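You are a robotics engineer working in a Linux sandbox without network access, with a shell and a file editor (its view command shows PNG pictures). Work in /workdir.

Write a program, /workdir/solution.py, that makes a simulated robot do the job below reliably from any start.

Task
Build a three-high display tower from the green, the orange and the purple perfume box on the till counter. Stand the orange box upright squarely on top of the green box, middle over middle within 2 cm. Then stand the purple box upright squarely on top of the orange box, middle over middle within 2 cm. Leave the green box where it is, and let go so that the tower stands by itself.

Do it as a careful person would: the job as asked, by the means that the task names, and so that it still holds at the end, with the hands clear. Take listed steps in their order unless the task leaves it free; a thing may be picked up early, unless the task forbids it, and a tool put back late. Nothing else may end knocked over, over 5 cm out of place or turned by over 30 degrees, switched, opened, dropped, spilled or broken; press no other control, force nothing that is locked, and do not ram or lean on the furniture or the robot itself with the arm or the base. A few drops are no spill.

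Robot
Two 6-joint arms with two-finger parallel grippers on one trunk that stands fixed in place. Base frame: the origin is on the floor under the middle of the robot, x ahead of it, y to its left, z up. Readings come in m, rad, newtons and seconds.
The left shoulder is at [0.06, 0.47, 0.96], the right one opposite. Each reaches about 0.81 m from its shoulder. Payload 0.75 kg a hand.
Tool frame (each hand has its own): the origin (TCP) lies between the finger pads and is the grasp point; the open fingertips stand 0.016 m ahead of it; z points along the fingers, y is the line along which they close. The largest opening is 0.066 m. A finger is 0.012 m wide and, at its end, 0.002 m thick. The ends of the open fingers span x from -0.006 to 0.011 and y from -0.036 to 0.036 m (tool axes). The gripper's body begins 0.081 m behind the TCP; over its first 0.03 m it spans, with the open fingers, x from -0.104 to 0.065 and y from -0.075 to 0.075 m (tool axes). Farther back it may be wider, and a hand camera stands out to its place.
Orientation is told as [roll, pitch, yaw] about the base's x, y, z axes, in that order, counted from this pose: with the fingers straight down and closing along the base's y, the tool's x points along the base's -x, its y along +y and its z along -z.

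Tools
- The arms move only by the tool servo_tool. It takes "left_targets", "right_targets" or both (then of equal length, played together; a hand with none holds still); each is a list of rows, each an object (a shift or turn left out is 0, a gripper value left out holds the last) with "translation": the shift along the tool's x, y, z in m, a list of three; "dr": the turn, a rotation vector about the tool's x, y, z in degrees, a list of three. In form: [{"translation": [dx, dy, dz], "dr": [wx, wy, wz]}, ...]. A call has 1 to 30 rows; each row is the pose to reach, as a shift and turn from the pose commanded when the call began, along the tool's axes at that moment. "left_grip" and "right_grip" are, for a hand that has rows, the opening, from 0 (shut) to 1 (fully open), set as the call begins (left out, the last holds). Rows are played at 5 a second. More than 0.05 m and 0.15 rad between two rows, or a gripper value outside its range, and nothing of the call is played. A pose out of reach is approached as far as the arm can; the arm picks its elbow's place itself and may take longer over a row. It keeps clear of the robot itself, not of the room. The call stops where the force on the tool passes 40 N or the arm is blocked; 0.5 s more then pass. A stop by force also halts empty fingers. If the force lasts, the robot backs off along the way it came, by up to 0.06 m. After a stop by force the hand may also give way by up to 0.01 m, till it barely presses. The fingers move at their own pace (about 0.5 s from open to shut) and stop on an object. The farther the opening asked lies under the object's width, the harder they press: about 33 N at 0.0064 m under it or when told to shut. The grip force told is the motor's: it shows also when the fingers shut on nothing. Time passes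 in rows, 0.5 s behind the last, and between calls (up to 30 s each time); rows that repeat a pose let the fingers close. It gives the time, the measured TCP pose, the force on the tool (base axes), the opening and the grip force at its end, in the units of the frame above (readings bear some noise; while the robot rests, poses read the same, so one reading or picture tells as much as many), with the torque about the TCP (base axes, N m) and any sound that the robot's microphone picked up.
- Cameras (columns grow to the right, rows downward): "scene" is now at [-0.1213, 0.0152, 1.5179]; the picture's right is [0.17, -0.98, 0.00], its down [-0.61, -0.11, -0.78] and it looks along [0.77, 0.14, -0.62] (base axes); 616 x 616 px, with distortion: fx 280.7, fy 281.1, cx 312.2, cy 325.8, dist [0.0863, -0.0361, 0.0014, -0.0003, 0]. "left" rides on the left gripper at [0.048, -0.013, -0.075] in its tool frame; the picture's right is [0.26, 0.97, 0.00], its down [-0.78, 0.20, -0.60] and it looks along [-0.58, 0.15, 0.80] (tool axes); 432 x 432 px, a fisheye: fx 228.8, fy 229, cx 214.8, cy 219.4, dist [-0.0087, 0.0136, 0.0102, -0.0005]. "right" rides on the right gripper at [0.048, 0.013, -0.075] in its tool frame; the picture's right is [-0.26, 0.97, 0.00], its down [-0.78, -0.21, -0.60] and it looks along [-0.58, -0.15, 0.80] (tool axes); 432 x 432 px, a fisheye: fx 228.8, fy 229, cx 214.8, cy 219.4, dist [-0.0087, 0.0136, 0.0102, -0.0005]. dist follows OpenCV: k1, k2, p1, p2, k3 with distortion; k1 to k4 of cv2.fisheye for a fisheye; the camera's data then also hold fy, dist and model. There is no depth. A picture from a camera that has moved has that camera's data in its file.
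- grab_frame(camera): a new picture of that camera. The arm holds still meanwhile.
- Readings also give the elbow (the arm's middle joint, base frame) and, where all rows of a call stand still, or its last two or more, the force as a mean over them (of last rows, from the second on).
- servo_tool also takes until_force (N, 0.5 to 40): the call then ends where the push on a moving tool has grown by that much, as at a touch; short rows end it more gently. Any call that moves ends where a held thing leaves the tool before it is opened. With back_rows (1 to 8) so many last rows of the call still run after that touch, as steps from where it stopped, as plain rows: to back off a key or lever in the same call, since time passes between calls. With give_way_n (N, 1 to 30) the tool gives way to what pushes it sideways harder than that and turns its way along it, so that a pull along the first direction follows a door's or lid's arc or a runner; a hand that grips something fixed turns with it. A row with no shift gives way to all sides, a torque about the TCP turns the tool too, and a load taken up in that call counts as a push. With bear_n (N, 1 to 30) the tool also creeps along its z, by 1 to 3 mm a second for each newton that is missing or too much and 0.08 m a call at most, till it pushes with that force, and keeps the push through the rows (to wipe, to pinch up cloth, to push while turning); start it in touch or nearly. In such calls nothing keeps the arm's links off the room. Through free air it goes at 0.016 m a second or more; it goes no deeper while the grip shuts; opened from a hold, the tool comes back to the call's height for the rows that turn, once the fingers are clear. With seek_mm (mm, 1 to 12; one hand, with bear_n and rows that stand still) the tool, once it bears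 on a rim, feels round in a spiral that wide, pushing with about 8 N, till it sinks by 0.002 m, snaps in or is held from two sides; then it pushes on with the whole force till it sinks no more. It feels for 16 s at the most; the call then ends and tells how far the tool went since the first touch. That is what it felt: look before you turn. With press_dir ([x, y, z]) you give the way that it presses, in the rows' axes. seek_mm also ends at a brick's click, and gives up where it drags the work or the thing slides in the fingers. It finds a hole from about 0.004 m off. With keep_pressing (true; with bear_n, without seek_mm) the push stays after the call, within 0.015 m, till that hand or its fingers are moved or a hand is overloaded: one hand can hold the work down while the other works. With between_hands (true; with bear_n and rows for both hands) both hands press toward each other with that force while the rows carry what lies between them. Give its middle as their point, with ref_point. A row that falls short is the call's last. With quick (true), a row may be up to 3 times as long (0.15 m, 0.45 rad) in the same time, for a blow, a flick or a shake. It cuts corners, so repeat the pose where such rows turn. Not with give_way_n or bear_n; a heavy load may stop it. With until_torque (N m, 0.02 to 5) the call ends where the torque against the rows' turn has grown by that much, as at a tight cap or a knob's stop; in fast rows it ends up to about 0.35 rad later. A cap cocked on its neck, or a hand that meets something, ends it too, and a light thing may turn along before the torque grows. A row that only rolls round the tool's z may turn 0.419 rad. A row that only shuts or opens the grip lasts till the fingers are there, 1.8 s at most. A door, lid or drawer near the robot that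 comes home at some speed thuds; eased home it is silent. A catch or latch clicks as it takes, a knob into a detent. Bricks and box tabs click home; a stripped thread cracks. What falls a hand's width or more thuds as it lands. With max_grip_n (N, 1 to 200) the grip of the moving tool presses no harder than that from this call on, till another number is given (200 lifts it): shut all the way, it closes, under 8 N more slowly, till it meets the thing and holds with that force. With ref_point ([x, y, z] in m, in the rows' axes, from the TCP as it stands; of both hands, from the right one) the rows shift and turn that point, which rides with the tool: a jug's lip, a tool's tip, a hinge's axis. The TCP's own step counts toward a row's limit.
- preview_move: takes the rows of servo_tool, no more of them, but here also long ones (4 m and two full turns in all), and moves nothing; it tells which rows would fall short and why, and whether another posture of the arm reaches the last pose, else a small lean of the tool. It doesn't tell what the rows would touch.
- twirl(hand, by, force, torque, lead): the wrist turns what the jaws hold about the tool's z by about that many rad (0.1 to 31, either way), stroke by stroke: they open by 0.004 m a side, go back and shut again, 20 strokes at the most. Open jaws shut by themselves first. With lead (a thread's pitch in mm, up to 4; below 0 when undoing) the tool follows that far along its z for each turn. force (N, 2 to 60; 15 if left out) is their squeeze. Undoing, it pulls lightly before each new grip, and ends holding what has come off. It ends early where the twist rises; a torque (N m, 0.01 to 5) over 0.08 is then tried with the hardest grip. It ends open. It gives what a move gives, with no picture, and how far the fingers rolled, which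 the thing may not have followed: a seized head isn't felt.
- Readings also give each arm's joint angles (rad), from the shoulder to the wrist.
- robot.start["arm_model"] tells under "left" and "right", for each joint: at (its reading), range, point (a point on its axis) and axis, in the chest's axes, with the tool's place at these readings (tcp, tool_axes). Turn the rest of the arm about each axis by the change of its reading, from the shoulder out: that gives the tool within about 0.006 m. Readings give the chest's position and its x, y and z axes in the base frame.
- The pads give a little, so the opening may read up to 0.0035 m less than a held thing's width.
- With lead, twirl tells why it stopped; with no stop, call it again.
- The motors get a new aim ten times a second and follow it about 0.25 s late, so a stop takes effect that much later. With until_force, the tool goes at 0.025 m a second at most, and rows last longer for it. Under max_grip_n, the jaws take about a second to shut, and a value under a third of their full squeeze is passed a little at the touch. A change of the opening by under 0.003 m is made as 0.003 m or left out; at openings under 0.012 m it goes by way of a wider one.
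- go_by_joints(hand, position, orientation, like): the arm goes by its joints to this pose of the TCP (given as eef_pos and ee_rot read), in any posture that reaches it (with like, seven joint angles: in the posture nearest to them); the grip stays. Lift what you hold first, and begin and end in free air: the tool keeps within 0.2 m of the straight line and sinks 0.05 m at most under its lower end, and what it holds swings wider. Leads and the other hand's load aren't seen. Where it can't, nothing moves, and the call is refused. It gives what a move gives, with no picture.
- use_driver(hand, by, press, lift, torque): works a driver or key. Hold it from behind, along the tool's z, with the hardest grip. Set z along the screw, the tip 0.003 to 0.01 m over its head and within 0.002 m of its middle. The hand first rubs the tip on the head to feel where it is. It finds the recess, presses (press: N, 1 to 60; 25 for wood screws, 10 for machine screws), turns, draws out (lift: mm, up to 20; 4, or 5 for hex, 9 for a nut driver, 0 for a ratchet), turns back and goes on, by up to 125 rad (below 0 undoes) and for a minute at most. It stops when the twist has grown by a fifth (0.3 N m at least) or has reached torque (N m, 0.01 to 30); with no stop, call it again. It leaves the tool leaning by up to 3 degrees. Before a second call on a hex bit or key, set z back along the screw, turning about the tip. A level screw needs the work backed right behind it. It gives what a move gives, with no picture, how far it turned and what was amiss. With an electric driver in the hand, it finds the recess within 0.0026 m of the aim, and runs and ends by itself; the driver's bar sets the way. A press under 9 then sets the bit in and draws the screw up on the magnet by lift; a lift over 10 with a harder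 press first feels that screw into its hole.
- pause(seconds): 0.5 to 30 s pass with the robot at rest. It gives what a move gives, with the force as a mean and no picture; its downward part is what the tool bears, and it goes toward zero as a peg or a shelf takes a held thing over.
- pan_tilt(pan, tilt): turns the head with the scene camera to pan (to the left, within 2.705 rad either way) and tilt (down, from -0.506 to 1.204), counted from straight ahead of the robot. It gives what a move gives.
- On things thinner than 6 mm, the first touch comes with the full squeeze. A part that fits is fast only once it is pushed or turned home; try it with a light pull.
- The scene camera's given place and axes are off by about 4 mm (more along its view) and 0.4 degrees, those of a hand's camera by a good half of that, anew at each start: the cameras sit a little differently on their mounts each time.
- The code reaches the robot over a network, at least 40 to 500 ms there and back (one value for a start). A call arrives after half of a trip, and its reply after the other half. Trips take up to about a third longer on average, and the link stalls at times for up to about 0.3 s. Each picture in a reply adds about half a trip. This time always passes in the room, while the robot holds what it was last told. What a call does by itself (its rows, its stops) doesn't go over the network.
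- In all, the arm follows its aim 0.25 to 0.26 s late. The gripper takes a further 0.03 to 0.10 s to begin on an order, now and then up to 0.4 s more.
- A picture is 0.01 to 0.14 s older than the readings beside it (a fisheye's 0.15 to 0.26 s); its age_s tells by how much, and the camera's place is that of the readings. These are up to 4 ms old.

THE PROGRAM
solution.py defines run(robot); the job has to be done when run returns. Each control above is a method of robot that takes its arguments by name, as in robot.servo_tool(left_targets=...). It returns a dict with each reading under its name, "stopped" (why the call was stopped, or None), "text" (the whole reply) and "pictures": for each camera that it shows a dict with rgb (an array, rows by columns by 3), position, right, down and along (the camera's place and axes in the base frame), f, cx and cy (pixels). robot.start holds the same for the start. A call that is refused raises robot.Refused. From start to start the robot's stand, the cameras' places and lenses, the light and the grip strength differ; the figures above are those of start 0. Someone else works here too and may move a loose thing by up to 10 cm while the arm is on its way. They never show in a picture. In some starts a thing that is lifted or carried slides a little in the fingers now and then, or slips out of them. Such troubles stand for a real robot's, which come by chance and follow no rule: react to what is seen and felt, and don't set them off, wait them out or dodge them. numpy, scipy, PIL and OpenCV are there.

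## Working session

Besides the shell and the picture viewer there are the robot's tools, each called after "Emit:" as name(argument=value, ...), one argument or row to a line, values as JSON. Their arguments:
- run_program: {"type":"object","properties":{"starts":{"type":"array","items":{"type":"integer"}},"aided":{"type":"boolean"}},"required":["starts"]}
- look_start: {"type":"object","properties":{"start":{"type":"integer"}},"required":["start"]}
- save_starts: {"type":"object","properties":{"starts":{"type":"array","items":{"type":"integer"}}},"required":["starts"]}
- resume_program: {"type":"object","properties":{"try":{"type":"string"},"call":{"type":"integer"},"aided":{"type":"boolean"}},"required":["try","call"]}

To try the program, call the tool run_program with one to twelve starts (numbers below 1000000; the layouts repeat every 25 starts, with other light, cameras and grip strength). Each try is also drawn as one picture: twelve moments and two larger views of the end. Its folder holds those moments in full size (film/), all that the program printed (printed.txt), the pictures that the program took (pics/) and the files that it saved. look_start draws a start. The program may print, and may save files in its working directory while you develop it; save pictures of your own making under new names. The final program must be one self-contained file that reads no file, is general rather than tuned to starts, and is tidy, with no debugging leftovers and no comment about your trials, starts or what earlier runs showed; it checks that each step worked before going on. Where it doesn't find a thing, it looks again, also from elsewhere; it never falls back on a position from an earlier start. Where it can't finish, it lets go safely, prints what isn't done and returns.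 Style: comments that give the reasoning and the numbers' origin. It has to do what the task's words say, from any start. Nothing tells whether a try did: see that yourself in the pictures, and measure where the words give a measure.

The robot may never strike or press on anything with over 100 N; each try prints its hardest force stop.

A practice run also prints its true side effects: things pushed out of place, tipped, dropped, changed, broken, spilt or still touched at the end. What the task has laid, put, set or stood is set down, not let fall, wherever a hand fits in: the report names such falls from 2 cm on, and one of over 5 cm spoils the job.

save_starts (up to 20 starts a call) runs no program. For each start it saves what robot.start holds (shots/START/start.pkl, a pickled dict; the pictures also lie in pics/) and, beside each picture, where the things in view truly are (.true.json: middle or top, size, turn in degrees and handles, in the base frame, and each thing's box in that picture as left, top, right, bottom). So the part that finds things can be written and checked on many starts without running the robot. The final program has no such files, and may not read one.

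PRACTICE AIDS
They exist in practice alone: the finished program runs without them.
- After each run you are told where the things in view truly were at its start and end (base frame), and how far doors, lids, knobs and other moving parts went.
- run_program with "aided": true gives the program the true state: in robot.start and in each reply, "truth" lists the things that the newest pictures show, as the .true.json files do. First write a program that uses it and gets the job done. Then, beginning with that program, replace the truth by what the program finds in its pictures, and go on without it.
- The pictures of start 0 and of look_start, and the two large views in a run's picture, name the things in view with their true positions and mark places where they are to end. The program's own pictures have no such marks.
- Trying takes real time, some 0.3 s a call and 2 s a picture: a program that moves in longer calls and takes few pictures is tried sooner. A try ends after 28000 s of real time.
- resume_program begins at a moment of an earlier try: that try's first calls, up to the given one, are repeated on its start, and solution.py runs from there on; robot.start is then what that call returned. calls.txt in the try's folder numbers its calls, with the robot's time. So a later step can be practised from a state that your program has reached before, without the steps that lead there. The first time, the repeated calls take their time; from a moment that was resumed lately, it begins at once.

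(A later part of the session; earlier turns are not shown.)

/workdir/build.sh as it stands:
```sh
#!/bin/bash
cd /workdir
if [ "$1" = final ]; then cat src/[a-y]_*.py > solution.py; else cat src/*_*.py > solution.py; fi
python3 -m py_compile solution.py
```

```bash
cd /workdir && cat src/e_plan.py src/f_task.py src/z_debug.py dev/tr.sh dev/sh.py
```

```text
# ---------------------------------------------------------------------------------- planning

LONGEST_STRETCH = 0.600  # 4 mm short of what the straightest elbow gives.
LIFT = 0.020  # Clears the flat things on the counter.
HOVER = 0.025  # A carried box passes this far over its seat; the arm may stray by 10 mm.

# A grip: the fingers' dip below the level, how far behind the box's near face the pads sit, and
# the hand's heading from the box's. A few degrees of skew do no harm and gain reach.
Grip = namedtuple("Grip", "dip depth skew")
# spot is a pose on the counter, or None for the tower; twist is the box's heading there from the
# lower box's. The box comes to the tower from the given side (1 is left), along the counter or high.
Plan = namedtuple("Plan", "arm colour grip spot twist side high")


def grasp_pose(colour, box, grip):
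    """The tool's pose on an upright box. Held low, the box leaves the hand camera a view of what
    is under it; the gripper's body stays 14 mm above the box's foot."""
    height = max(0.050, 0.014 + BODY_BELOW * np.cos(grip.dip) - BODY_BACK * np.sin(grip.dip))
    pads = beside(box, ahead=grip.depth - SIZE[colour][0] / 2, up=height - SIZE[colour][2] / 2)
    return tool_pose(pads[:3, 3], heading_of(box) + grip.skew, grip.dip)


def standoff_pose(grasp, grip):
    """Short of the grasp, with the fingertips 22 mm before the box, or above it if they point down."""
    if grip.dip > 45 * DEG:
        return grasp @ frame((0, 0, -0.09))
    return beside(grasp, ahead=-(grip.depth + FINGERTIP + 0.022), up=0.012)


def lookout_pose(arm, box, grasp):
    """Above the boxes' tops and far enough back for the hand camera to see the whole box. If
    that is out of reach, the hand swings round the box toward its own shoulder."""
    swings = np.array([0, 10, -10, 20, -20, 30, -30, 45, -45]) * DEG
    poses = [beside(tool_pose(box[:3, 3], heading_of(grasp) + swing, 35 * DEG), ahead=-0.13, up=0.12)
             for swing in swings]
    return next((pose for pose in poses if arm.stretch(pose) < 0.58), min(poses, key=arm.stretch))


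def seat_pose(colour, boxes, spot, twist):
    """Where the box is to stand."""
    if spot is not None:
        return spot
    lower = STANDS_ON[colour]
    rise = (SIZE[lower][2] + SIZE[colour][2]) / 2
    return frame(boxes[lower][:3, 3] + [0, 0, rise], (0, 0, heading_of(boxes[lower]) + twist))


def carry_poses(plan, boxes, lifted, goal):
    """The two stops between the lifted pose and the hover over goal. For the tower the second is
    before and beside it, where the hand camera sees past the held box."""
    front = beside(goal, up=HOVER)
    if plan.spot is None:
        front = beside(front, ahead=-0.095, left=0.06 * plan.side)
    if not plan.high:
        return beside(front, up=lifted[2, 3] - front[2, 3]), front
    tallest = max(foot_of(c, pose) + height_of(c, pose) for c, pose in boxes.items() if c != plan.colour)
    seat = foot_of(plan.colour, seat_pose(plan.colour, boxes, plan.spot, plan.twist))
    front = beside(front, up=max(0, tallest - seat))
    return beside(lifted, up=front[2, 3] - lifted[2, 3]), front


def clearance(arm, angles, poses, points, obstacles):
    """The least distance between the obstacles and points on the tool on the way through the
    poses (-1 if the arm cannot go it), and the angles at its end."""
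    least = np.inf
    for goal in poses:
        path = arm.route(angles, goal, BRISK)
        if path is None:
            return -1, angles
        for angles in path:
            swept = apply(nudged(arm.forward(angles)[0], arm.error), points)
            least = min([least] + [distance_to_box(colour, pose, swept) for colour, pose in obstacles.items()])
    return least, angles


def plan_clearance(plan, boxes):
    """The least clearance that the hand and its load have all through a plan."""
    arm, colour, box = plan.arm, plan.colour, boxes[plan.colour]
    others = {c: pose for c, pose in boxes.items() if c != colour}
    grasp = grasp_pose(colour, box, plan.grip)
    goal = seat_pose(colour, boxes, plan.spot, plan.twist) @ inv(box) @ grasp
    lifted = beside(grasp, up=LIFT)
    empty = hand_points(FULL_OPENING)
    load = apply(inv(grasp) @ box, lattice(-SIZE[colour] / 2, SIZE[colour] / 2, 0.02))
    loaded = np.vstack([hand_points(SIZE[colour][1]), load])
    legs = [([lookout_pose(arm, box, grasp), standoff_pose(grasp, plan.grip)], empty, boxes),
            ([grasp, lifted], empty, others),
            ([*carry_poses(plan, boxes, lifted, goal), beside(goal, up=HOVER)], loaded, others),
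            ([goal, standoff_pose(goal, plan.grip)], empty, others)]
    least, angles = np.inf, arm.angles
    for leg in legs:
        distance, angles = clearance(arm, angles, *leg)
        least = min(least, distance)
        if least <= 0:
            break
    return least


def strain(arm, pose):
    """A cost that grows over the last 25 mm of the arm's reach, or as the hand turns to face the robot."""
    stretch, heading = arm.stretch(pose), abs(heading_of(pose))
    if stretch > LONGEST_STRETCH or heading > 120 * DEG:
        return np.inf
    return (max(0, stretch - 0.575) / 0.012) ** 2 + heading


def grips_for(arm, colour, box):
    """The grips within an arm's reach, each with its cost and the tool's pose in the box's frame.
    The best one dips by 25 degrees and holds the box near its middle, where its weight has no lever."""
    options = []
    for dip, depth, skew, end in itertools.product((10, 15, 20, 25, 35, 55, 75), (0.028, 0.022, 0.016),
                                                   (0, 3, -3, 6, -6), (0, 180)):
        grip = Grip(dip * DEG, depth, (skew + end) * DEG)
        grasp = grasp_pose(colour, box, grip)
        cost = strain(arm, grasp) + abs(dip - 25) / 10 + (0.028 - depth) / 0.010 + abs(skew) / 4
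        if np.isfinite(cost):
            options.append((cost, grip, inv(box) @ grasp))
    return options


def clearest_plan(options, boxes):
    """The cheapest of the (cost, plan) options with 12 mm of clearance, else the clearest with 4 mm."""
    fallback, fallback_clearance, tried = None, 0.004, set()
    for _, plan in sorted(options, key=lambda option: option[0]):
        # Plans that differ only in the grip's details would fail alike.
        kind = (plan.arm, plan.grip.dip, plan.grip.skew > np.pi / 2, id(plan.spot), plan.side, plan.high)
        if kind in tried:
            continue
        tried.add(kind)
        distance = plan_clearance(plan, boxes)
        if distance > 0.012:
            return plan
        if distance > fallback_clearance:
            fallback, fallback_clearance = plan, distance
        if len(tried) == 40:
            break
    return fallback


def tower_options(arms, boxes, colour, twists):
    """All (cost, plan) within reach that put a box on the tower, with one of these twists (degrees)."""
    box, options = boxes[colour], []
    for arm in arms:
        for (cost, grip, hold), twist, end in itertools.product(grips_for(arm, colour, box), twists, (0, 180)):
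            seat = seat_pose(colour, boxes, None, (twist + end) * DEG)
            total = cost + strain(arm, seat @ hold) + abs(twist) / 1.5
            if np.isfinite(total):
                near = 1 if (inv(seat) @ box)[1, 3] * np.cos(grip.skew) > 0 else -1
                options += [(total + 0.5 * high + (side != near), Plan(arm, colour, grip, None, (twist + end) * DEG, side, high))
                            for side in (1, -1) for high in (False, True)]
    return options


def free_spots(view, boxes, colour):
    """Poses for a box on bare counter that leave room for the hand beside the other boxes."""
    bare = bare_counter(view, boxes)
    patch = lattice((-0.05, -0.04, 0), (0.05, 0.04, 0), 0.01)
    spots = []
    for place in lattice((0.30, -0.30, COUNTER_Z), (0.57, 0.30, COUNTER_Z), 0.03):
        apart = all(norm(place[:2] - pose[:2, 3]) > 0.11 for c, pose in boxes.items() if c != colour)
        if apart and sample(bare, view.project(apply(inv(view.pose), place + patch))).mean() > 0.9:
            spots.append(frame(place + [0, 0, SIZE[colour][2] / 2]))
    return spots


def counter_options(arms, boxes, colour, spots):
    """All (cost, plan) within reach that stand a box on one of the spots, the first ones preferred."""
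    options = []
    for arm in arms:
        for (cost, grip, hold), (rank, spot) in itertools.product(grips_for(arm, colour, boxes[colour]), enumerate(spots)):
            seat = spot @ frame(turn=(0, 0, np.pi)) if grip.skew > np.pi / 2 else spot
            total = cost + strain(arm, seat @ hold) + 0.3 * rank
            if np.isfinite(total):
                options += [(total + high, Plan(arm, colour, grip, seat, 0, 0, high)) for high in (False, True)]
    return options


def plan_move(arms, view, boxes, colour):
    """A plan that puts a box squarely on the tower. If no arm reaches both places, one that brings
    it to a spot from where an arm does. Failing that, one that sets it askew."""
    square = (0, 2, -2)
    plan = clearest_plan(tower_options(arms, boxes, colour, square), boxes)
    if plan is None:
        # Both arms reach farthest toward each other close to the robot's middle line.
        spots = sorted(free_spots(view, boxes, colour), key=lambda spot: abs(spot[1, 3]) + 0.5 * spot[0, 3])
        good = (spot for spot in spots[:24:2] if tower_options(arms, {**boxes, colour: spot}, colour, square))
        plan = clearest_plan(counter_options(arms, boxes, colour, list(itertools.islice(good, 6))), boxes)
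    if plan is None:
        plan = clearest_plan(tower_options(arms, boxes, colour, (5, -5, 10, -10, 20, -20, 30, -30)), boxes)
    return plan


# ---------------------------------------------------------------------------- handling a box

GRIP_FORCE = 20  # N; holds a box with its weight 2 cm off the pads, and does not dent the card.


def settle(arm, goal, along, across, degrees):
    """Work off what friction has left of a move, to the tolerances given (across: also in height)."""
    for _ in range(4):
        miss = gap(arm.pose, goal)
        ahead, left, up = apply(frame(turn=(0, 0, -heading_of(goal))), miss[:3])
        if abs(ahead) < along and abs(left) < across and abs(up) < along and norm(miss[3:]) < degrees * DEG:
            return
        arm.move(goal, GENTLE, reluctance=0.04)


def has_box(arm, colour):
    """Whether the fingers stand at the box's width; the pads give by up to 3.5 mm."""
    return abs(arm.opening - SIZE[colour][1]) < 0.005


def check_hold(tracker, *others):
    """Make sure that the box is still well in the fingers, and note how it sits there now."""
    colour = tracker.held
    if not has_box(tracker.arm, colour):
        raise Trouble(f"the {colour} box has left the fingers")
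    shares = tracker.confirm(colour, *others)
    # A pad is 12 mm wide and has to stay wholly on the card.
    pads = inv(tracker.boxes[colour])[:3, 3]
    if np.any((SIZE[colour] / 2 - np.abs(pads))[[0, 2]] < [0.006, 0.015]):
        raise Trouble(f"the {colour} box has slid too far in the fingers")
    return shares


def pick_up(tracker, plan):
    """Close in on the box in two steps, with a look after each, then grip and lift it."""
    arm, colour = plan.arm, plan.colour

    def grasp():
        return grasp_pose(colour, tracker.where(colour), plan.grip)

    arm.move(standoff_pose(grasp(), plan.grip), STEADY)
    tracker.confirm(colour)
    # The open fingers leave 12 mm on each side of the box.
    settle(arm, standoff_pose(grasp(), plan.grip), along=0.008, across=0.003, degrees=2)
    arm.move(grasp(), GENTLE)
    tracker.confirm(colour)
    settle(arm, grasp(), along=0.004, across=0.002, degrees=1.5)
    arm.set_fingers(0, GRIP_FORCE)
    if not has_box(arm, colour):
        raise Trouble(f"the fingers did not close on the {colour} box")
    tracker.hold(colour)
    arm.move(arm.raised(arm.pose, LIFT + 0.005), GENTLE)
    check_hold(tracker)


def carry(tracker, plan):
    """Bring the held box to the last stop before its seat, looking at it and the tower at each stop."""
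    arm, colour = plan.arm, plan.colour
    lifted = arm.pose
    for stop in (0, 1):
        boxes = tracker.all_boxes()
        goal = seat_pose(colour, boxes, plan.spot, plan.twist) @ inv(tracker.boxes[colour])
        arm.move(carry_poses(plan, boxes, lifted, goal)[stop], STEADY)
        check_hold(tracker, *([STANDS_ON[colour]] if plan.spot is None and stop else []))


def touch_down(tracker, seat):
    """Lower the box by the shoulder until the arm stops following. The soft joints press with
    only about half a newton per millimetre, which the force reading would never show."""
    arm, colour = tracker.arm, tracker.held
    lever = norm(arm.pose[:2, 3] - arm.pivots[SHOULDER, :2])
    for _ in range(16):
        height = foot_of(colour, tracker.where(colour)) - foot_of(colour, seat())
        before, step = arm.pose[2, 3], np.clip(height + 0.001, 0.005, 0.012)
        arm.lower_shoulder(step / lever)
        sunk = before - arm.pose[2, 3]
        if sunk < step - 0.003:
            # Friction can hold the arm back as well, so the picture has to agree.
            seen = tracker.look().get(colour, 0) >= WELL_SEEN
            if foot_of(colour, tracker.where(colour)) - foot_of(colour, seat()) < 0.004 or (not seen and sunk < 0.001):
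                return
        if not has_box(arm, colour):
            raise Trouble(f"the {colour} box has left the fingers")


def set_down(tracker, seat):
    """Stand the held box at the pose seat(), which sharpens with each look, and open the fingers."""
    arm, colour = tracker.arm, tracker.held

    def over_seat(height):
        return arm.raised(seat() @ inv(tracker.boxes[colour]), height)

    # If the arm or the box has sunk on the way, regain the height before crossing the seat's edge.
    short = foot_of(colour, seat()) + HOVER - foot_of(colour, tracker.where(colour))
    if short > 0.008:
        arm.move(arm.raised(arm.pose, short), GENTLE)
    arm.move(over_seat(HOVER), STEADY)
    check_hold(tracker)
    arm.move(over_seat(0.010), GENTLE, reluctance=0.04)
    check_hold(tracker)
    settle(arm, over_seat(0.008), along=0.006, across=0.003, degrees=1.5)
    miss = gap(seat(), tracker.where(colour))
    # Half of the 2 cm allowed; a box that leans by less than 6 degrees rocks back onto its foot.
    if norm(miss[:2]) > 0.010 or norm(miss[3:5]) > 6 * DEG:
        raise Trouble(f"the {colour} box cannot be brought over its seat in this grip")
    touch_down(tracker, seat)
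    arm.set_fingers(1, GRIP_FORCE)
    tracker.hold(None)


def withdraw(tracker, grip):
    """Draw the open fingers straight back from whatever is between them, then park the arm."""
    arm = tracker.arm
    arm.move(standoff_pose(arm.pose, grip), GENTLE)
    park = tool_pose(arm.park_position, 0, np.pi / 2)
    ways = [[beside(arm.pose, ahead=-back, up=max(0, z - arm.pose[2, 3])), park]
            for back, z in ((0.07, 1.10), (0.12, 1.10), (0.07, 1.20), (0.07, 1.03), (0.0, 1.20), (0.0, 1.10))]
    points, boxes = hand_points(FULL_OPENING), tracker.all_boxes()
    way = max(ways, key=lambda poses: min(0.025, clearance(arm, arm.angles, poses, points, boxes)[0]))
    arm.move(way[0], STEADY)
    arm.move(way[1], BRISK)
    arm.park()


def put_back(tracker, origin):
    """After trouble, get the box out of the fingers safely: stand it where it was taken from."""
    arm, colour = tracker.arm, tracker.held
    if colour and has_box(arm, colour):
        try:
            tracker.look()
            if foot_of(colour, tracker.where(colour)) > COUNTER_Z + 0.004:
                arm.move(beside(origin @ inv(tracker.boxes[colour]), up=max(HOVER, tracker.where(colour)[2, 3] - origin[2, 3])), STEADY)
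                set_down(tracker, lambda: origin)
        except Trouble as trouble:
            print(f"While putting the box back: {trouble}")
            if has_box(arm, colour):
                touch_down(tracker, lambda: origin)
    if arm.opening < FULL_OPENING - 0.003:
        arm.set_fingers(1, GRIP_FORCE)
    if tracker.held:
        tracker.hold(None)


def move_box(plan, boxes):
    """Carry out a plan. Whatever happens, the hand ends empty and parked."""
    arm, colour, box = plan.arm, plan.colour, boxes[plan.colour]
    tracker = Tracker(arm, boxes)
    try:
        arm.move(lookout_pose(arm, box, grasp_pose(colour, box, plan.grip)), BRISK)
        tracker.confirm(colour)
        if plan.spot is None:
            # With the reading error known, the reach can be judged to a few millimetres.
            boxes = tracker.all_boxes()
            twist = (plan.twist / DEG + 90) % 180 - 90
            plan = clearest_plan(tower_options([arm], boxes, colour, {0, 2, -2, 4, -4, twist}), boxes) or plan
        pick_up(tracker, plan)
        carry(tracker, plan)
        set_down(tracker, lambda: seat_pose(colour, tracker.boxes, plan.spot, plan.twist))
    except Trouble as trouble:
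        print(f"Starting over, as {trouble}.")
        put_back(tracker, box)
    withdraw(tracker, plan.grip)


# ----------------------------------------------------------------------------------- the job

def survey(robot):
    """Find all three boxes with the head camera, turning the head if one is missing."""
    for pan, tilt in ((0, 0.7), (0.4, 0.85), (-0.4, 0.85), (0.7, 0.5), (-0.7, 0.5)):
        robot.pan_tilt(pan=pan, tilt=tilt)
        view = View(robot.grab_frame(camera="scene")["pictures"]["scene"])
        boxes = find_boxes(view, SIZE)
        if len(boxes) == len(SIZE):
            break
    return view, boxes


def upright(pose):
    return pose[2, 2] > 0.9


def seated(colour, boxes):
    """Whether a box stands on its lower box. The head camera measures the offset to about 4 mm,
    so 14 mm keeps within the 2 cm allowed."""
    if colour not in boxes or STANDS_ON[colour] not in boxes:
        return False
    miss = gap(seat_pose(colour, boxes, None, 0), boxes[colour])
    return upright(boxes[colour]) and norm(miss[:2]) < 0.014 and abs(miss[2]) < 0.01


def run(robot):
    arms = [Arm(robot, name) for name in ("left", "right")]
    for arm in arms:
        arm.park()
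    for _ in range(10):
        view, boxes = survey(robot)
        left = [colour for colour in STANDS_ON if not seated(colour, boxes)]
        if not left:
            print("The tower stands.")
            return
        if len(boxes) < len(SIZE) or not all(map(upright, boxes.values())):
            break
        plan = plan_move(arms, view, boxes, left[0])
        if plan is None:
            break
        move_box(plan, boxes)
    print("Not done:", left)


# ---- development tail
import pickle as _pk, traceback as _tb
def _fmt(d): return '['+' '.join(f'{v*1e3:.1f}' for v in d[:3])+' | '+' '.join(f'{np.degrees(v):.1f}' for v in d[3:])+']'
_OUT=[]; _LOG=[]; _S={'n':0}
def _p(*a): _OUT.append(' '.join(map(str,a)))
_print=print
def print(*a): _p('>>',*a); _print(*a)
def _truth(r): return ' '.join(f"({t['centre'][0]*1e3:.0f},{t['centre'][1]*1e3:.0f},{t['centre'][2]*1e3:.0f} y{t.get('yaw')} t{t.get('tilt')})" for t in r.get('truth',[]) if 'perf' in t['name'])
class _Proxy:
    def __init__(s,r): s._r=r; s.start=r.start; s.Refused=r.Refused
    def __getattr__(s,n):
        def f(**k):
            r=getattr(s._r,n)(**k); _LOG.append((n,k,r))
            if n=='servo_tool':
                h='left' if 'left_targets' in k else 'right'
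                _S['last']=f"t{r['t']} F{norm(r[h+'_contact_force']):.0f} w{r[h+'_gripper_width']} g{r[h+'_grip_force']} {r['stopped'] or ''} "+' '.join(f'{a}:{r[a]}' for a in r if 'sound' in a or 'hear' in a)
                if r['stopped'] or h+'_grip' in k: _p('  call',h,k.get(h+'_grip'),_S['last'])
            if n=='grab_frame':
                t=_truth(r)
                if t and t!=_S.get('t'): _p('    truth',t)
                _S['t']=t
            return r
        return f
def _draw(view,poses,tag):
    k=2; im=cv2.resize(np.ascontiguousarray(view.lens['rgb'][:,:,::-1]),None,fx=k,fy=k)
    for c,T in poses.items():
        for u,v in view.project(apply(T,outline(c,T,.003 if view.fisheye else .008)[0])): cv2.circle(im,(int(round((u+.5)*k-.5)),int(round((v+.5)*k-.5))),1,(0,0,255),-1)
    im=np.ascontiguousarray(im[::-1,::-1]) if view.fisheye else im[184:1048,184:1048].copy()
    _S['n']+=1; cv2.putText(im,str(_S['n']),(10,850),0,1.5,(0,255,255),3); cv2.imwrite(f"v{_S['n']:03d}.jpg",im)
_look=Tracker.look
def _l(s,*a,**k):
    s.debug=None
    try: return _look(s,*a,**k)
    finally:
        view,pf,fit=_S['fit']; _draw(view,pf,'')
        x=''
        c=s.held or (a[0] if a else None)
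        if c in STANDS_ON and s.where(c)[2,3]>1.04: x='rel'+_fmt(gap(beside(s.where(STANDS_ON[c]),up=(SIZE[c][2]+SIZE[STANDS_ON[c]][2])/2),s.where(c)))
        if s.held: x+=' pads'+str(np.round(inv(s.boxes[s.held])[:3,3]*1e3).astype(int))+' dip%.1f'%np.degrees(np.arcsin(-s.boxes[s.held][2,2]))
        _p('look',_S['n'],'err',_fmt(s.arm.error),' '.join(f'{c[0]}{fit.matched[c]}/{fit.expected[c]}' for c in fit.matched),x)
Tracker.look=_l
_fo=fit_outlines
def fit_outlines(view,poses_for,*a,**k):
    fit=_fo(view,poses_for,*a,**k); _S['fit']=(view,poses_for(fit.change),fit); return fit
_mv=Arm.move
def _m(s,goal,*a,**k):
    try: return _mv(s,goal,*a,**k)
    finally: _p('  move',s.name[0],np.round(goal[:3,3],3),'r%.3f'%s.stretch(goal),'miss',_fmt(gap(goal,s.pose)),_S.get('last'))
Arm.move=_m
_fb=find_boxes
def find_boxes(view,*a,**k):
    B=_fb(view,*a,**k); _draw(view,{c:inv(view.pose)@T for c,T in B.items()},'')
    _p('survey',_S['n'],*[c[0]+_fmt(gap(np.eye(4),T)) for c,T in B.items()]); return B
_run=run
def run(robot):
    try: _run(_Proxy(robot))
    except Exception: print(_tb.format_exc()[-500:])
    finally:
        open('trace.txt','w').write('\n'.join(_OUT)+'\n'); _pk.dump((robot.start,_LOG),open('log.pkl','wb'))
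_cp=clearest_plan
def clearest_plan(*a):
    p=_cp(*a)
    _p('plan',p and (p.arm.name,p.colour,round(p.grip.dip/DEG),p.grip.depth,round(p.grip.skew/DEG),None if p.spot is None else np.round(p.spot[:2,3],2),round(p.twist/DEG),p.side,p.high)); return p
_ls=Arm.lower_shoulder
def _l2(s,a):
    z=s.pose[2,3]; _ls(s,a); _p('  lower %.0f mrad sunk %.1f lead %.0f'%(a*1e3,(z-s.pose[2,3])*1e3,(s.command-s.angles)[1]*1e3),_S.get('last'))
Arm.lower_shoulder=_l2
#!/bin/bash
# compact trace
cat /workdir/runs/$1*/trace.txt | sed -e 's/ w0.0661 g-\?0.[0-9]//; s/ y-\?0.0 t0//g; s/  */ /g'
import sys,cv2,numpy as np,glob
d=glob.glob(f'/workdir/runs/{sys.argv[1]}*')[0]; k=float(sys.argv[2])
ims=[cv2.resize(cv2.imread(f'{d}/v{int(i):03d}.jpg'),None,fx=k,fy=k,interpolation=cv2.INTER_AREA) for i in sys.argv[3:]]
n=min(len(ims),int(1800/ims[0].shape[1])); ims+=[ims[0]*0]*(-len(ims)%n)
cv2.imwrite('/workdir/dev/m1.png',np.vstack([np.hstack(ims[i:i+n]) for i in range(0,len(ims),n)]))
```

```bash
cd /workdir && ./build.sh && echo ok
```

```text
ok
```

Emit:
run_program(
  starts=[0,1,2],
  aided=true,
)

```text
start 0: the program ran to its end; ended at 97 s after 60 calls; force stops 0; side effects: none; picture: runs/007_start0/film.png
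truly, at the start (base frame, m): perfume box middle [0.5, -0.13, 0.947], turned 0.0 degrees; perfume box middle [0.54, 0.01, 0.962], turned 0.0 degrees; perfume box middle [0.5, 0.15, 0.947], turned 0.0 degrees; till total key middle [0.53, 0.56, 1.004], slid to -0.0 (shut 0.0, open 0.004); banknote middle [0.45, -0.51, 0.9], its own corners [[0.416, -0.44, 0.9], [0.416, -0.58, 0.9], [0.484, -0.58, 0.9], [0.484, -0.44, 0.9]], 100% lying open; bank card middle [0.45, -0.32, 0.904], turned -85.0 degrees; till void key middle [0.58, 0.56, 1.004], slid to -0.0 (shut 0.0, open 0.004); change mat middle [0.45, -0.32, 0.902], turned -90.0 degrees; banknote middle [0.45, -0.68, 0.9], its own corners [[0.416, -0.61, 0.9], [0.416, -0.75, 0.9], [0.484, -0.75, 0.9], [0.484, -0.61, 0.9]], 100% lying open; till no sale key middle [0.63, 0.56, 1.004], slid to -0.0 (shut 0.0, open 0.004); cash drawer middle [0.606, 0.53, 0.932], slid to 0.0 (shut 0.0, open 0.22); coin middle [0.43, -0.21, 0.901], turned -90.0 degrees
truly, at the end (base frame, m): perfume box middle [0.543, 0.01, 1.072], turned -2.0 degrees; perfume box middle [0.54, 0.01, 0.962], turned 0.0 degrees; perfume box middle [0.544, 0.013, 1.167], turned -2.0 degrees; till total key middle [0.53, 0.56, 1.004], slid to -0.0 (shut 0.0, open 0.004); banknote middle [0.45, -0.51, 0.9], its own corners [[0.416, -0.44, 0.9], [0.416, -0.58, 0.9], [0.484, -0.58, 0.9], [0.484, -0.44, 0.9]], 100% lying open; till void key middle [0.58, 0.56, 1.004], slid to -0.0 (shut 0.0, open 0.004); bank card middle [0.45, -0.32, 0.904], turned -85.0 degrees; change mat middle [0.45, -0.32, 0.902], turned -90.0 degrees; till no sale key middle [0.63, 0.56, 1.004], slid to -0.0 (shut 0.0, open 0.004); banknote middle [0.45, -0.68, 0.9], its own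 corners [[0.416, -0.61, 0.9], [0.416, -0.75, 0.9], [0.484, -0.75, 0.9], [0.484, -0.61, 0.9]], 100% lying open; cash drawer middle [0.606, 0.53, 0.932], slid to 0.0 (shut 0.0, open 0.22); coin middle [0.43, -0.21, 0.901], turned -90.0 degrees
truly, parts that move: till total key slides from 0 (shut) to 4 (open) mm: -0 at the start, -0 to -0 on the way, -0 at the end; till void key slides from 0 (shut) to 4 (open) mm: -0 at the start, -0 to -0 on the way, -0 at the end; till no sale key slides from 0 (shut) to 4 (open) mm: -0 at the start, -0 to -0 on the way, -0 at the end; cash drawer slides from 0 (shut) to 220 (open) mm: 0 at the start, 0 to 0 on the way, 0 at the end; card terminal enter key slides from 0 (shut) to 4 (open) mm: -0 at the start, -0 to -0 on the way, -0 at the end; card terminal nine key slides from 0 (shut) to 4 (open) mm: -0 at the start, -0 to -0 on the way, -0 at the end; card terminal six key slides from 0 (shut) to 4 (open) mm: -0 at the start, -0 to -0 on the way, -0 at the end; card terminal three key slides from 0 (shut) to 4 (open) mm: -0 at the start, -0 to -0 on the way, -0 at the end
Not done: ['orange', 'purple']

start 1: the program ran to its end; ended at 143 s after 93 calls; force stops 0; side effects: none; picture: runs/007_start1/film.png
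truly, at the start (base frame, m): perfume box middle [0.5, -0.08, 0.947], turned 0.0 degrees; perfume box middle [0.54, 0.06, 0.962], turned 0.0 degrees; perfume box middle [0.5, 0.2, 0.947], turned 0.0 degrees; banknote middle [0.45, -0.46, 0.9], its own corners [[0.416, -0.39, 0.9], [0.416, -0.53, 0.9], [0.484, -0.53, 0.9], [0.484, -0.39, 0.9]], 100% lying open; till total key middle [0.53, 0.61, 1.004], slid to -0.0 (shut 0.0, open 0.004); banknote middle [0.45, -0.63, 0.9], its own corners [[0.416, -0.56, 0.9], [0.416, -0.7, 0.9], [0.484, -0.7, 0.9], [0.484, -0.56, 0.9]], 100% lying open; till void key middle [0.58, 0.61, 1.004], slid to -0.0 (shut 0.0, open 0.004); bank card middle [0.45, -0.27, 0.904], turned -85.0 degrees; change mat middle [0.45, -0.27, 0.902], turned -90.0 degrees; till no sale key middle [0.63, 0.61, 1.004], slid to -0.0 (shut 0.0, open 0.004); cash drawer middle [0.606, 0.58, 0.932], slid to 0.0 (shut 0.0, open 0.22); coin middle [0.43, -0.16, 0.901], turned -90.0 degrees
truly, at the end (base frame, m): perfume box middle [0.543, 0.062, 1.072], turned 0.0 degrees; perfume box middle [0.54, 0.06, 0.962], turned 0.0 degrees; perfume box middle [0.542, 0.064, 1.167], turned 1.0 degrees; till total key middle [0.53, 0.61, 1.004], slid to -0.0 (shut 0.0, open 0.004); banknote middle [0.45, -0.46, 0.9], its own corners [[0.416, -0.39, 0.9], [0.416, -0.53, 0.9], [0.484, -0.53, 0.9], [0.484, -0.39, 0.9]], 100% lying open; till void key middle [0.58, 0.61, 1.004], slid to -0.0 (shut 0.0, open 0.004); banknote middle [0.45, -0.63, 0.9], its own corners [[0.416, -0.56, 0.9], [0.416, -0.7, 0.9], [0.484, -0.7, 0.9], [0.484, -0.56, 0.9]], 100% lying open; bank card middle [0.45, -0.27, 0.904], turned -85.0 degrees; change mat middle [0.45, -0.27, 0.902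], turned -90.0 degrees; till no sale key middle [0.63, 0.61, 1.004], slid to -0.0 (shut 0.0, open 0.004); cash drawer middle [0.606, 0.58, 0.932], slid to 0.0 (shut 0.0, open 0.22)
truly, parts that move: till total key slides from 0 (shut) to 4 (open) mm: -0 at the start, -0 to -0 on the way, -0 at the end; till void key slides from 0 (shut) to 4 (open) mm: -0 at the start, -0 to -0 on the way, -0 at the end; till no sale key slides from 0 (shut) to 4 (open) mm: -0 at the start, -0 to -0 on the way, -0 at the end; cash drawer slides from 0 (shut) to 220 (open) mm: 0 at the start, 0 to 0 on the way, 0 at the end; tag deactivator power switch turns from 0 (shut) to 50 (open) degrees: -0 at the start, -0 to -0 on the way, -0 at the end; card terminal enter key slides from 0 (shut) to 4 (open) mm: -0 at the start, -0 to -0 on the way, -0 at the end; card terminal zero key slides from 0 (shut) to 4 (open) mm: -0 at the start, -0 to -0 on the way, -0 at the end; card terminal nine key slides from 0 (shut) to 4 (open) mm: -0 at the start, -0 to -0 on the way, -0 at the end
Starting over, as the left arm was stopped: stopped in row 7 (left hand): the held thing left the tool; the commanded pose is now the measured one.
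Starting over, as the hand camera does not show the purple box where it should be.
The tower stands.

start 2: the program ran to its end; ended at 101 s after 59 calls; force stops 0; side effects: none; picture: runs/007_start2/film.png
truly, at the start (base frame, m): perfume box middle [0.4, -0.18, 0.947], turned 0.0 degrees; perfume box middle [0.44, -0.04, 0.962], turned 0.0 degrees; perfume box middle [0.4, 0.1, 0.947], turned 0.0 degrees; till total key middle [0.43, 0.51, 1.004], slid to -0.0 (shut 0.0, open 0.004); till void key middle [0.48, 0.51, 1.004], slid to -0.0 (shut 0.0, open 0.004); till no sale key middle [0.53, 0.51, 1.004], slid to -0.0 (shut 0.0, open 0.004); cash drawer middle [0.506, 0.48, 0.932], slid to 0.0 (shut 0.0, open 0.22); coin middle [0.33, -0.26, 0.901], turned -90.0 degrees; bank card middle [0.35, -0.37, 0.904], turned -85.0 degrees; change mat middle [0.35, -0.37, 0.902], turned -90.0 degrees; till roll middle [0.6, 0.605, 1.027], turned -90.0 degrees; till middle [0.57, 0.48, 1.015], turned -90.0 degrees; tag deactivator power switch middle [0.595, -0.18, 0.934], turned to -0.0 degrees (shut 0.0, open 50.0); calculator middle [0.38, 0.8, 0.91], turned -90.0 degrees
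truly, at the end (base frame, m): perfume box middle [0.444, -0.037, 1.072], turned 0.0 degrees; perfume box middle [0.44, -0.04, 0.962], turned 0.0 degrees; perfume box middle [0.453, -0.038, 1.167], turned -3.0 degrees; till total key middle [0.43, 0.51, 1.004], slid to -0.0 (shut 0.0, open 0.004); till void key middle [0.48, 0.51, 1.004], slid to -0.0 (shut 0.0, open 0.004); till no sale key middle [0.53, 0.51, 1.004], slid to -0.0 (shut 0.0, open 0.004); bank card middle [0.35, -0.37, 0.904], turned -85.0 degrees; banknote middle [0.35, -0.56, 0.9], its own corners [[0.316, -0.49, 0.9], [0.316, -0.63, 0.9], [0.384, -0.63, 0.9], [0.384, -0.49, 0.9]], 100% lying open; change mat middle [0.35, -0.37, 0.902], turned -90.0 degrees; cash drawer middle [0.506, 0.48, 0.932], slid to 0.0 (shut 0.0, open 0.22); till roll middle [0.6, 0.605, 1.027], turned -90.0 degrees; coin middle [0.33, -0.26, 0.901], turned -90.0 degrees; till middle [0.57, 0.48, 1.015], turned -90.0 degrees; banknote middle [0.35, -0.73, 0.9], its own corners [[0.316, -0.66, 0.9], [0.316, -0.8, 0.9], [0.384, -0.8, 0.9], [0.384, -0.66, 0.9]], 100% lying open
truly, parts that move: till total key slides from 0 (shut) to 4 (open) mm: -0 at the start, -0 to -0 on the way, -0 at the end; till void key slides from 0 (shut) to 4 (open) mm: -0 at the start, -0 to -0 on the way, -0 at the end; till no sale key slides from 0 (shut) to 4 (open) mm: -0 at the start, -0 to -0 on the way, -0 at the end; cash drawer slides from 0 (shut) to 220 (open) mm: 0 at the start, 0 to 0 on the way, 0 at the end; tag deactivator power switch turns from 0 (shut) to 50 (open) degrees: -0 at the start, -0 to -0 on the way, -0 at the end; card terminal enter key slides from 0 (shut) to 4 (open) mm: -0 at the start, -0 to -0 on the way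, -0 at the end; card terminal zero key slides from 0 (shut) to 4 (open) mm: -0 at the start, -0 to -0 on the way, -0 at the end; card terminal nine key slides from 0 (shut) to 4 (open) mm: -0 at the start, -0 to -0 on the way, -0 at the end
Not done: ['orange', 'purple']
```

```bash
cd /workdir && dev/tr.sh 007_start0; echo ------; dev/tr.sh 007_start2
```

```text
 truth (500,-130,947) (540,10,962) (500,150,947)
survey 1 g[531.7 12.2 962.5 | 0.0 0.0 0.2] o[494.3 -127.3 947.5 | 0.0 0.0 -2.2] p[493.8 151.1 947.5 | 0.0 0.0 2.1]
plan ('right', 'orange', 15, 0.028, 0, None, 0, -1, False)
 move r [ 0.364 -0.122 1.068] r0.441 miss [1.8 1.8 -5.5 | -1.1 0.5 -0.1] t8.7 F14 
look 2 err [-9.5 8.9 7.2 | -1.7 -1.0 2.4] g92/92 o153/156 p59/59 
plan ('right', 'orange', 15, 0.028, 0, None, 0, -1, False)
 move r [ 0.421 -0.128 0.968] r0.392 miss [-0.3 2.4 -1.4 | 0.0 0.1 0.6] t11.5 F6 
look 3 err [-12.9 11.5 3.6 | -2.1 -0.8 2.2] g104/105 o136/136 p0/0 
 move r [ 0.42 -0.128 0.968] r0.392 miss [-0.9 0.4 -1.4 | 0.2 0.0 -0.3] t13.3 F13 
 move r [ 0.486 -0.13 0.956] r0.423 miss [0.1 -1.4 0.5 | 0.1 -0.0 -0.4] t16.3 F14 
look 4 err [-12.1 11.2 4.4 | -2.2 -0.6 2.4] g62/63 o116/122 p0/0 
 call right 0 t20.1 F7 w0.0416 g18.2 
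 move r [ 0.488 -0.13 0.981] r0.424 miss [-0.1 -0.4 -3.1 | -0.5 0.3 -0.1] t21.8 F13 w0.0416 g17.7 
 truth (500,-132,969 y-1.0 t2) (540,10,962) (500,150,947)
look 5 err [-12.1 11.0 4.3 | -2.3 -0.7 2.4] g69/72 o81/81 p0/0 pads[-5 1 9] dip15.2
 move r [ 0.435 -0.047 0.978] r0.467 miss [-1.7 -2.8 -2.4 | 0.2 0.2 -0.1] t24.4 F17 w0.0416 g18.2 
 truth (444,-51,968 y0.0 t1) (540,10,962) (500,150,947)
look 6 err [-13.1 10.8 5.6 | -2.0 -0.9 2.3] g64/66 o81/81 p50/50 pads[-4 0 9] dip15.2
 move r [ 0.435 -0.047 1.106] r0.503 miss [-0.6 2.6 -2.7 | -0.4 0.1 -0.2] t27.5 F10 w0.0416 g18.3 
 truth (446,-47,1095 y-1.0 t1) (540,10,962) (500,150,947)
look 7 err [-11.9 10.3 7.7 | -2.0 -1.1 2.3] g69/69 o80/81 p0/0 rel[-94.4 -58.2 24.3 | -0.4 -0.2 -0.2] pads[-5 1 9] dip15.3
 move r [0.527 0.009 1.106] r0.587 miss [0.6 -0.3 2.9 | 0.1 -0.2 0.1] t30.2 F31 w0.0416 g18.6 
 truth (539,5,1098 y-1.0 t2) (540,10,962) (500,150,947)
look 8 err [-13.2 8.0 11.5 | -2.3 -1.0 2.6] g15/19 o77/81 p0/0 rel[-3.3 -5.8 31.4 | 1.5 -1.0 0.3] pads[-5 0 9] dip15.2
 move r [0.529 0.011 1.091] r0.587 miss [0.3 -1.8 3.5 | 0.6 -0.3 -0.4] t32.4 F6 w0.0416 g18.3 
 truth (542,8,1080 y-1.0 t2) (540,10,962) (500,150,947)
look 9 err [-10.4 9.1 10.7 | -2.4 -1.4 2.5] g10/15 o78/81 p0/0 rel[2.6 -1.8 12.0 | 1.2 -1.3 -0.7] pads[-5 0 9] dip15.3
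 lower 18 mrad sunk 7.7 lead -8 t34.4 F9 w0.0416 g18.7 
 truth (543,9,1073 y-1.0 t1) (540,10,962) (500,150,947)
look 10 err [-10.1 9.6 10.6 | -2.5 -1.4 2.5] g7/11 o78/81 p0/0 rel[3.5 -0.8 4.5 | 0.3 -0.8 -0.6] pads[-5 1 9] dip15.0
 call right 1 t37.5 F29 w0.0658 g0.1 
 move r [0.467 0.013 1.096] r0.562 miss [0.4 0.8 -6.0 | -0.8 0.1 0.1] t40.5 F28 w0.0658 g0.0 
 move r [0.398 0.015 1.1 ] r0.541 miss [1.7 -0.2 -0.0 | 0.2 -0.1 0.1] t42.3 F24 w0.0658 g0.1 
 move r [ 0.3 -0.47 1.22] r0.516 miss [-3.4 1.1 2.7 | -0.2 -0.7 0.2] t46.7 F17 w0.0658 g0.1 
 truth (543,10,1072 y-2.0 t0) (540,10,962) (500,150,947)
survey 11 g[536.4 11.9 962.5 | 0.0 0.0 -0.9] o[534.7 11.4 1072.5 | 0.0 0.0 -1.7] p[493.9 151.1 947.5 | 0.0 0.0 2.2]
plan ('left', 'purple', 10, 0.028, -3, None, 0, 1, False)
 move l [0.364 0.153 1.068] r0.410 miss [1.5 -0.6 -9.2 | 0.7 0.8 0.6] t53.6 F13 
look 12 err [-10.5 -2.6 3.3 | 2.5 -0.7 -0.8] g76/89 o1/4 p156/156 
plan ('left', 'purple', 10, 0.028, -3, None, 0, 1, False)
 move l [0.421 0.155 0.976] r0.355 miss [-1.3 -3.6 0.9 | -0.1 -0.4 -0.1] t56.7 F7 
look 13 err [-11.2 -8.1 0.6 | 2.4 -1.1 0.2] g120/124 o0/0 p134/136 
 move l [0.419 0.153 0.976] r0.352 miss [-0.1 -1.0 2.4 | 0.5 -0.1 -0.4] t58.6 F15 
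 move l [0.485 0.151 0.964] r0.389 miss [0.9 1.3 -1.3 | -0.1 -0.1 -0.1] t61.5 F13 
look 14 err [-10.4 -5.8 -0.9 | 2.8 -1.3 -0.2] g62/67 o0/0 p89/111 
 move l [0.486 0.152 0.964] r0.390 miss [0.6 1.7 -1.6 | -0.0 0.2 0.5] t63.3 F10 
 call left 0 t66.5 F2 w0.042 g18.3 
 move l [0.486 0.153 0.988] r0.390 miss [0.1 -1.0 -6.5 | 0.5 0.7 0.0] t68.2 F10 w0.0416 g16.8 
 truth (543,10,1072 y-2.0 t0) (540,10,962) (500,150,962 y-3.0 t4)
look 15 err [-10.2 -5.9 -0.4 | 2.7 -1.4 -0.2] g76/78 o0/0 p74/75 pads[-6 -1 20] dip12.3
 move l [0.438 0.075 0.983] r0.433 miss [1.5 1.8 1.9 | -0.3 -0.1 0.4] t70.8 F15 w0.0416 g17.1 
 truth (543,10,1072 y-2.0 t0) (540,10,962) (451,76,965 y-2.0 t0)
look 16 err [-10.2 -6.7 1.6 | 2.6 -1.6 -0.5] g81/81 o0/0 p74/75 pads[-6 -2 21] dip12.2
 move l [0.438 0.075 1.213] r0.521 miss [-1.2 0.2 0.2 | -0.0 -0.1 -0.1] t74.8 F9 w0.0416 g17.2 
 truth (543,10,1072 y-2.0 t0) (540,10,962) (449,81,1192 y-1.0 t0)
look 17 err [-10.3 -0.9 2.8 | 3.1 -1.0 0.1] g0/0 o71/71 p70/75 rel[-95.5 71.6 26.5 | 0.3 0.7 0.5] pads[-6 -2 21] dip12.0
 move l [0.527 0.017 1.212] r0.598 miss [-0.9 -0.3 -0.4 | 0.3 0.1 0.2] t77.9 F30 w0.0416 g19.6 
 truth (543,10,1072 y-2.0 t0) (540,10,962) (539,17,1185 y-1.0 t3)
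look 18 err [-10.3 -0.9 2.8 | 3.1 -1.0 0.1] g0/0 o0/0 p74/74 rel[-4.3 6.8 21.7 | -1.6 -2.7 0.0] pads[-6 -2 23] dip13.6
 move l [0.53 0.012 1.2 ] r0.602 miss [1.1 1.6 -2.1 | -0.1 -0.3 -0.0] t79.7 F30 w0.0416 g19.5 
 truth (543,10,1072 y-2.0 t0) (540,10,962) (543,14,1171 y-2.0 t1)
look 19 err [-11.5 -1.0 1.8 | 3.1 -1.1 0.3] g0/0 o3/3 p73/74 rel[-2.1 3.7 6.2 | -0.6 -1.0 -0.2] pads[-5 -1 24] dip13.8
 lower 10 mrad sunk 3.5 lead -12 t81.3 F28 w0.0416 g20.0 
 lower 8 mrad sunk 0.1 lead -22 t82.5 F5 w0.0416 g19.8 
 truth (544,10,1073 y-2.0 t0) (540,10,963) (544,13,1168 y-2.0 t0)
look 20 err [-11.4 -1.0 1.8 | 3.1 -1.1 0.3] g0/0 o2/3 p69/73 rel[0.2 3.0 3.1 | -0.0 -0.2 -0.2] pads[-5 -1 23] dip13.0
 call left 1 t85.6 F25 w0.0655 g0.0 
 move l [0.466 0.013 1.2 ] r0.576 miss [0.9 1.2 -1.8 | 0.3 0.1 -0.0] t88.6 F29 w0.0655 g0.1 
 move l [0.397 0.016 1.198] r0.549 miss [-0.8 2.6 2.6 | -0.3 -0.3 -0.1] t90.4 F24 w0.0655 g0.2 
 move l [0.3 0.47 1.22] r0.524 miss [-1.8 0.0 3.2 | 0.3 -1.1 0.2] t94.8 F15 w0.0655 g0.1 
 truth (543,10,1072 y-2.0 t0) (540,10,962) (544,13,1167 y-2.0 t0)
survey 21 g[536.3 11.5 962.5 | 0.0 0.0 -1.8] o[504.6 10.4 1072.5 | 0.0 0.0 -2.5] p[531.6 14.0 1167.5 | 0.0 0.0 -0.9]
plan None
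plan None
plan None
>> Not done: ['orange', 'purple']
------
 truth (400,-180,947) (440,-40,962) (400,100,947)
survey 1 g[436.8 -37.8 962.5 | 0.0 0.0 -0.0] o[397.9 -178.2 947.5 | 0.0 0.0 -0.3] p[397.5 102.5 947.5 | 0.0 0.0 2.1]
plan ('right', 'orange', 25, 0.028, 0, None, 0, -1, False)
 move r [ 0.268 -0.178 1.068] r0.371 miss [0.1 -4.0 -1.3 | -0.6 0.1 -0.3] t9.3 F11 w0.0659 g0.1 
look 2 err [-3.9 3.2 8.4 | -3.7 -0.5 1.9] g110/117 o156/156 p48/48 
plan ('right', 'orange', 25, 0.028, 0, None, 0, -1, False)
 move r [ 0.324 -0.178 0.962] r0.313 miss [0.8 1.6 -0.2 | 0.3 0.2 0.1] t12.6 F6 w0.0659 g0.1 
look 3 err [-6.8 6.1 5.2 | -3.9 -0.9 1.8] g83/86 o135/136 p0/0 
 move r [ 0.324 -0.178 0.962] r0.313 miss [-1.0 -0.8 0.3 | 0.0 0.0 0.2] t14.3 F11 w0.0659 g0.0 
 move r [ 0.39 -0.179 0.95 ] r0.335 miss [0.5 0.3 -0.1 | -0.3 -0.1 -0.2] t17.3 F12 w0.0659 g0.0 
look 4 err [-4.9 5.1 5.0 | -4.0 -1.1 1.9] g58/60 o113/120 p0/0 
 call right 0 t20.5 F12 w0.0416 g21.6 
 move r [ 0.393 -0.179 0.973] r0.337 miss [-0.2 1.4 -0.1 | -0.0 0.1 0.1] t22.5 F12 w0.0416 g21.1 
 truth (401,-178,971 y0.0 t3) (440,-40,962) (400,100,947)
look 5 err [-4.7 4.0 3.9 | -4.4 -1.2 1.8] g71/73 o75/77 p0/0 pads[-5 -2 1] dip24.9
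 move r [ 0.338 -0.099 0.972] r0.395 miss [0.6 -3.0 -0.7 | 0.1 -0.4 -0.5] t25.8 F13 w0.0421 g20.7 
 truth (351,-102,948 y-3.0 t2) (440,-40,962) (400,100,947)
look 6 err [-6.1 4.6 5.2 | -3.8 -1.5 2.1] g56/56 o82/86 p46/53 pads[-10 -3 25] dip23.6
 move r [ 0.336 -0.104 1.122] r0.439 miss [-1.2 -0.0 -3.7 | -0.4 0.5 0.1] t29.3 F10 w0.0421 g20.9 
 truth (349,-106,1095 y-1.0 t0) (440,-40,962) (400,100,947)
look 7 err [-5.2 2.2 7.2 | -4.1 -1.1 1.5] g64/64 o84/85 p10/10 rel[-92.6 -66.0 24.7 | -0.5 0.1 -0.5] pads[-11 -3 23] dip24.4
 move r [ 0.426 -0.046 1.12 ] r0.507 miss [-0.8 1.0 -1.0 | -0.2 -0.1 -0.2] t32.2 F19 w0.0421 g20.9 
 truth (438,-45,1092 y-1.0 t2) (440,-40,962) (400,100,947)
look 8 err [-5.2 -1.1 8.4 | -4.4 -1.0 2.0] g5/5 o85/86 p0/0 rel[-4.3 -6.7 23.1 | 1.7 -0.9 1.5] pads[-10 -3 25] dip24.3
 move r [ 0.428 -0.043 1.107] r0.513 miss [0.9 -0.5 1.4 | 0.3 0.1 0.2] t34.4 F20 w0.0421 g20.4 
 truth (442,-40,1079 y-2.0 t1) (440,-40,962) (400,100,947)
look 9 err [-6.1 -1.2 8.0 | -4.4 -1.0 1.9] g2/8 o86/87 p0/0 rel[-0.6 -2.8 10.3 | 1.1 -0.3 -0.2] pads[-10 -3 25] dip24.4
 lower 19 mrad sunk 6.0 lead 1 t36.5 F12 w0.0416 g19.7 
 truth (443,-38,1074 y0.0 t2) (440,-40,962) (400,100,947)
look 10 err [-6.2 -1.3 7.8 | -4.4 -1.0 1.9] g3/9 o83/86 p0/0 rel[1.5 -2.2 3.9 | 2.1 0.3 0.7] pads[-11 -2 25] dip24.1
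 call right 1 t39.7 F12 w0.0656 g0.0 
 move r [ 0.364 -0.044 1.112] r0.496 miss [0.8 1.0 -2.7 | -0.5 -0.2 0.2] t42.8 F20 w0.0656 g0.1 
 move r [ 0.295 -0.044 1.11 ] r0.481 miss [-0.1 0.2 1.4 | 0.1 -0.2 0.1] t44.7 F18 w0.0656 g0.1 
 move r [ 0.3 -0.47 1.22] r0.516 miss [-2.0 0.5 2.6 | -0.0 -0.6 0.3] t48.8 F18 w0.0656 g0.1 
 truth (444,-37,1072) (440,-40,962) (400,100,947)
survey 11 g[440.2 -39.4 962.5 | 0.0 0.0 -1.7] o[440.7 -35.6 1072.5 | 0.0 0.0 -0.9] p[397.5 102.6 947.5 | 0.0 0.0 1.9]
plan ('right', 'purple', 25, 0.028, 3, None, 0, 1, False)
 move r [0.272 0.069 1.068] r0.543 miss [-3.4 2.5 -6.5 | -0.7 -0.2 0.2] t57.7 F22 w0.0656 g0.1 
look 12 err [-5.2 -0.1 8.6 | -3.2 -1.3 2.5] g70/78 o7/7 p140/145 
plan ('right', 'purple', 25, 0.028, 6, None, 0, 1, False)
 move r [0.325 0.095 0.962] r0.562 miss [0.2 -0.2 -0.9 | -0.3 0.3 0.1] t60.8 F23 w0.0656 g0.1 
look 13 err [-7.2 3.7 6.2 | -3.6 -1.4 1.3] g77/78 o0/20 p130/136 
 move r [0.391 0.103 0.95 ] r0.578 miss [-0.7 0.3 -0.9 | -0.1 -0.3 0.1] t64.4 F27 w0.0656 g0.0 
look 14 err [-6.6 2.6 5.3 | -3.7 -1.5 1.9] g52/52 o0/22 p106/115 
 call right 0 t67.6 F14 w0.0421 g21.3 
 move r [0.392 0.102 0.973] r0.578 miss [-0.3 0.3 -10.9 | -0.9 0.5 -0.0] t69.4 F27 w0.0421 g21.2 
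 truth (444,-37,1072) (440,-40,962) (400,103,960 y2.0 t1)
look 15 err [-6.7 2.7 4.9 | -3.6 -1.5 1.8] g59/59 o0/14 p72/80 pads[-6 -2 1] dip25.3
 move r [0.339 0.017 0.962] r0.495 miss [0.7 -1.1 1.7 | 0.2 -0.2 0.0] t72.2 F23 w0.0421 g21.0 
 truth (444,-37,1072) (440,-40,962) (349,17,963 y-1.0 t0)
look 16 err [-5.6 3.5 5.0 | -3.8 -1.4 1.8] g25/30 o21/21 p79/79 pads[-6 -2 1] dip25.2
 move r [0.337 0.016 1.193] r0.576 miss [-1.3 -2.6 6.0 | 0.5 0.1 -0.1] t76.4 F28 w0.0416 g20.5 
 truth (444,-37,1072) (440,-40,962) (345,9,1196 y2.0 t1)
look 17 err [-11.5 1.3 3.8 | -3.7 0.6 2.7] g11/16 o38/39 p77/78 rel[-106.7 49.4 29.4 | 1.7 0.9 5.1] pads[-6 -2 1] dip26.4
 move r [ 0.433 -0.046 1.193] r0.565 miss [-0.5 1.4 -5.8 | -0.6 0.5 0.0] t79.3 F28 w0.0416 g20.3 
 truth (444,-37,1072) (440,-40,962) (446,-46,1181 y-2.0 t5)
look 18 err [-11.6 -0.7 3.9 | -3.6 1.1 2.5] g0/0 o22/31 p79/83 rel[-5.1 -8.9 13.8 | 1.3 -3.2 0.2] pads[-5 -2 6] dip29.7
 move r [ 0.436 -0.041 1.183] r0.575 miss [-0.7 -2.5 4.3 | 0.7 -0.5 0.2] t81.4 F28 w0.0416 g20.3 
 truth (444,-37,1072) (440,-40,962) (449,-44,1183 y-2.0 t3)
look 19 err [-11.6 -0.7 3.9 | -3.6 1.1 2.5] g0/0 o0/22 p72/83 rel[-2.3 -5.5 14.9 | 1.4 -1.1 0.2] pads[-5 -2 5] dip29.9
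 move r [ 0.436 -0.041 1.181] r0.574 miss [0.3 -0.6 0.1 | 0.0 -0.2 -0.3] t83.4 F27 w0.0416 g19.7 
 lower 15 mrad sunk 6.8 lead -5 t84.8 F17 w0.0416 g20.2 
 lower 9 mrad sunk 0.4 lead 1 t86.0 F24 w0.0416 g20.4 
 truth (444,-37,1072) (440,-40,963) (452,-38,1169 y-3.0 t2)
look 20 err [-11.6 -0.7 3.9 | -3.6 1.1 2.5] g0/0 o0/22 p59/83 rel[0.7 0.1 1.1 | -0.1 0.1 -0.2] pads[-5 -2 5] dip29.7
 call right 1 t89.5 F18 w0.0656 g0.1 
 move r [ 0.372 -0.036 1.184] r0.562 miss [0.9 0.6 -2.7 | -0.4 -0.2 -0.1] t92.5 F25 w0.0656 g0.2 
 move r [ 0.303 -0.034 1.181] r0.548 miss [0.1 -0.2 2.4 | 0.3 -0.2 0.3] t94.5 F24 w0.0656 g0.2 
 move r [ 0.3 -0.47 1.22] r0.519 miss [-2.4 0.9 3.8 | 0.0 -0.5 0.1] t98.5 F17 w0.0656 g0.0 
 truth (444,-37,1072) (440,-40,962) (453,-38,1167 y-3.0 t0)
survey 21 g[438.9 -38.7 962.5 | 0.0 0.0 -0.9] o[416.2 -35.4 1072.5 | 0.0 0.0 -3.4] p[449.8 -36.4 1167.5 | 0.0 0.0 -2.5]
plan None
plan None
plan None
>> Not done: ['orange', 'purple']
```

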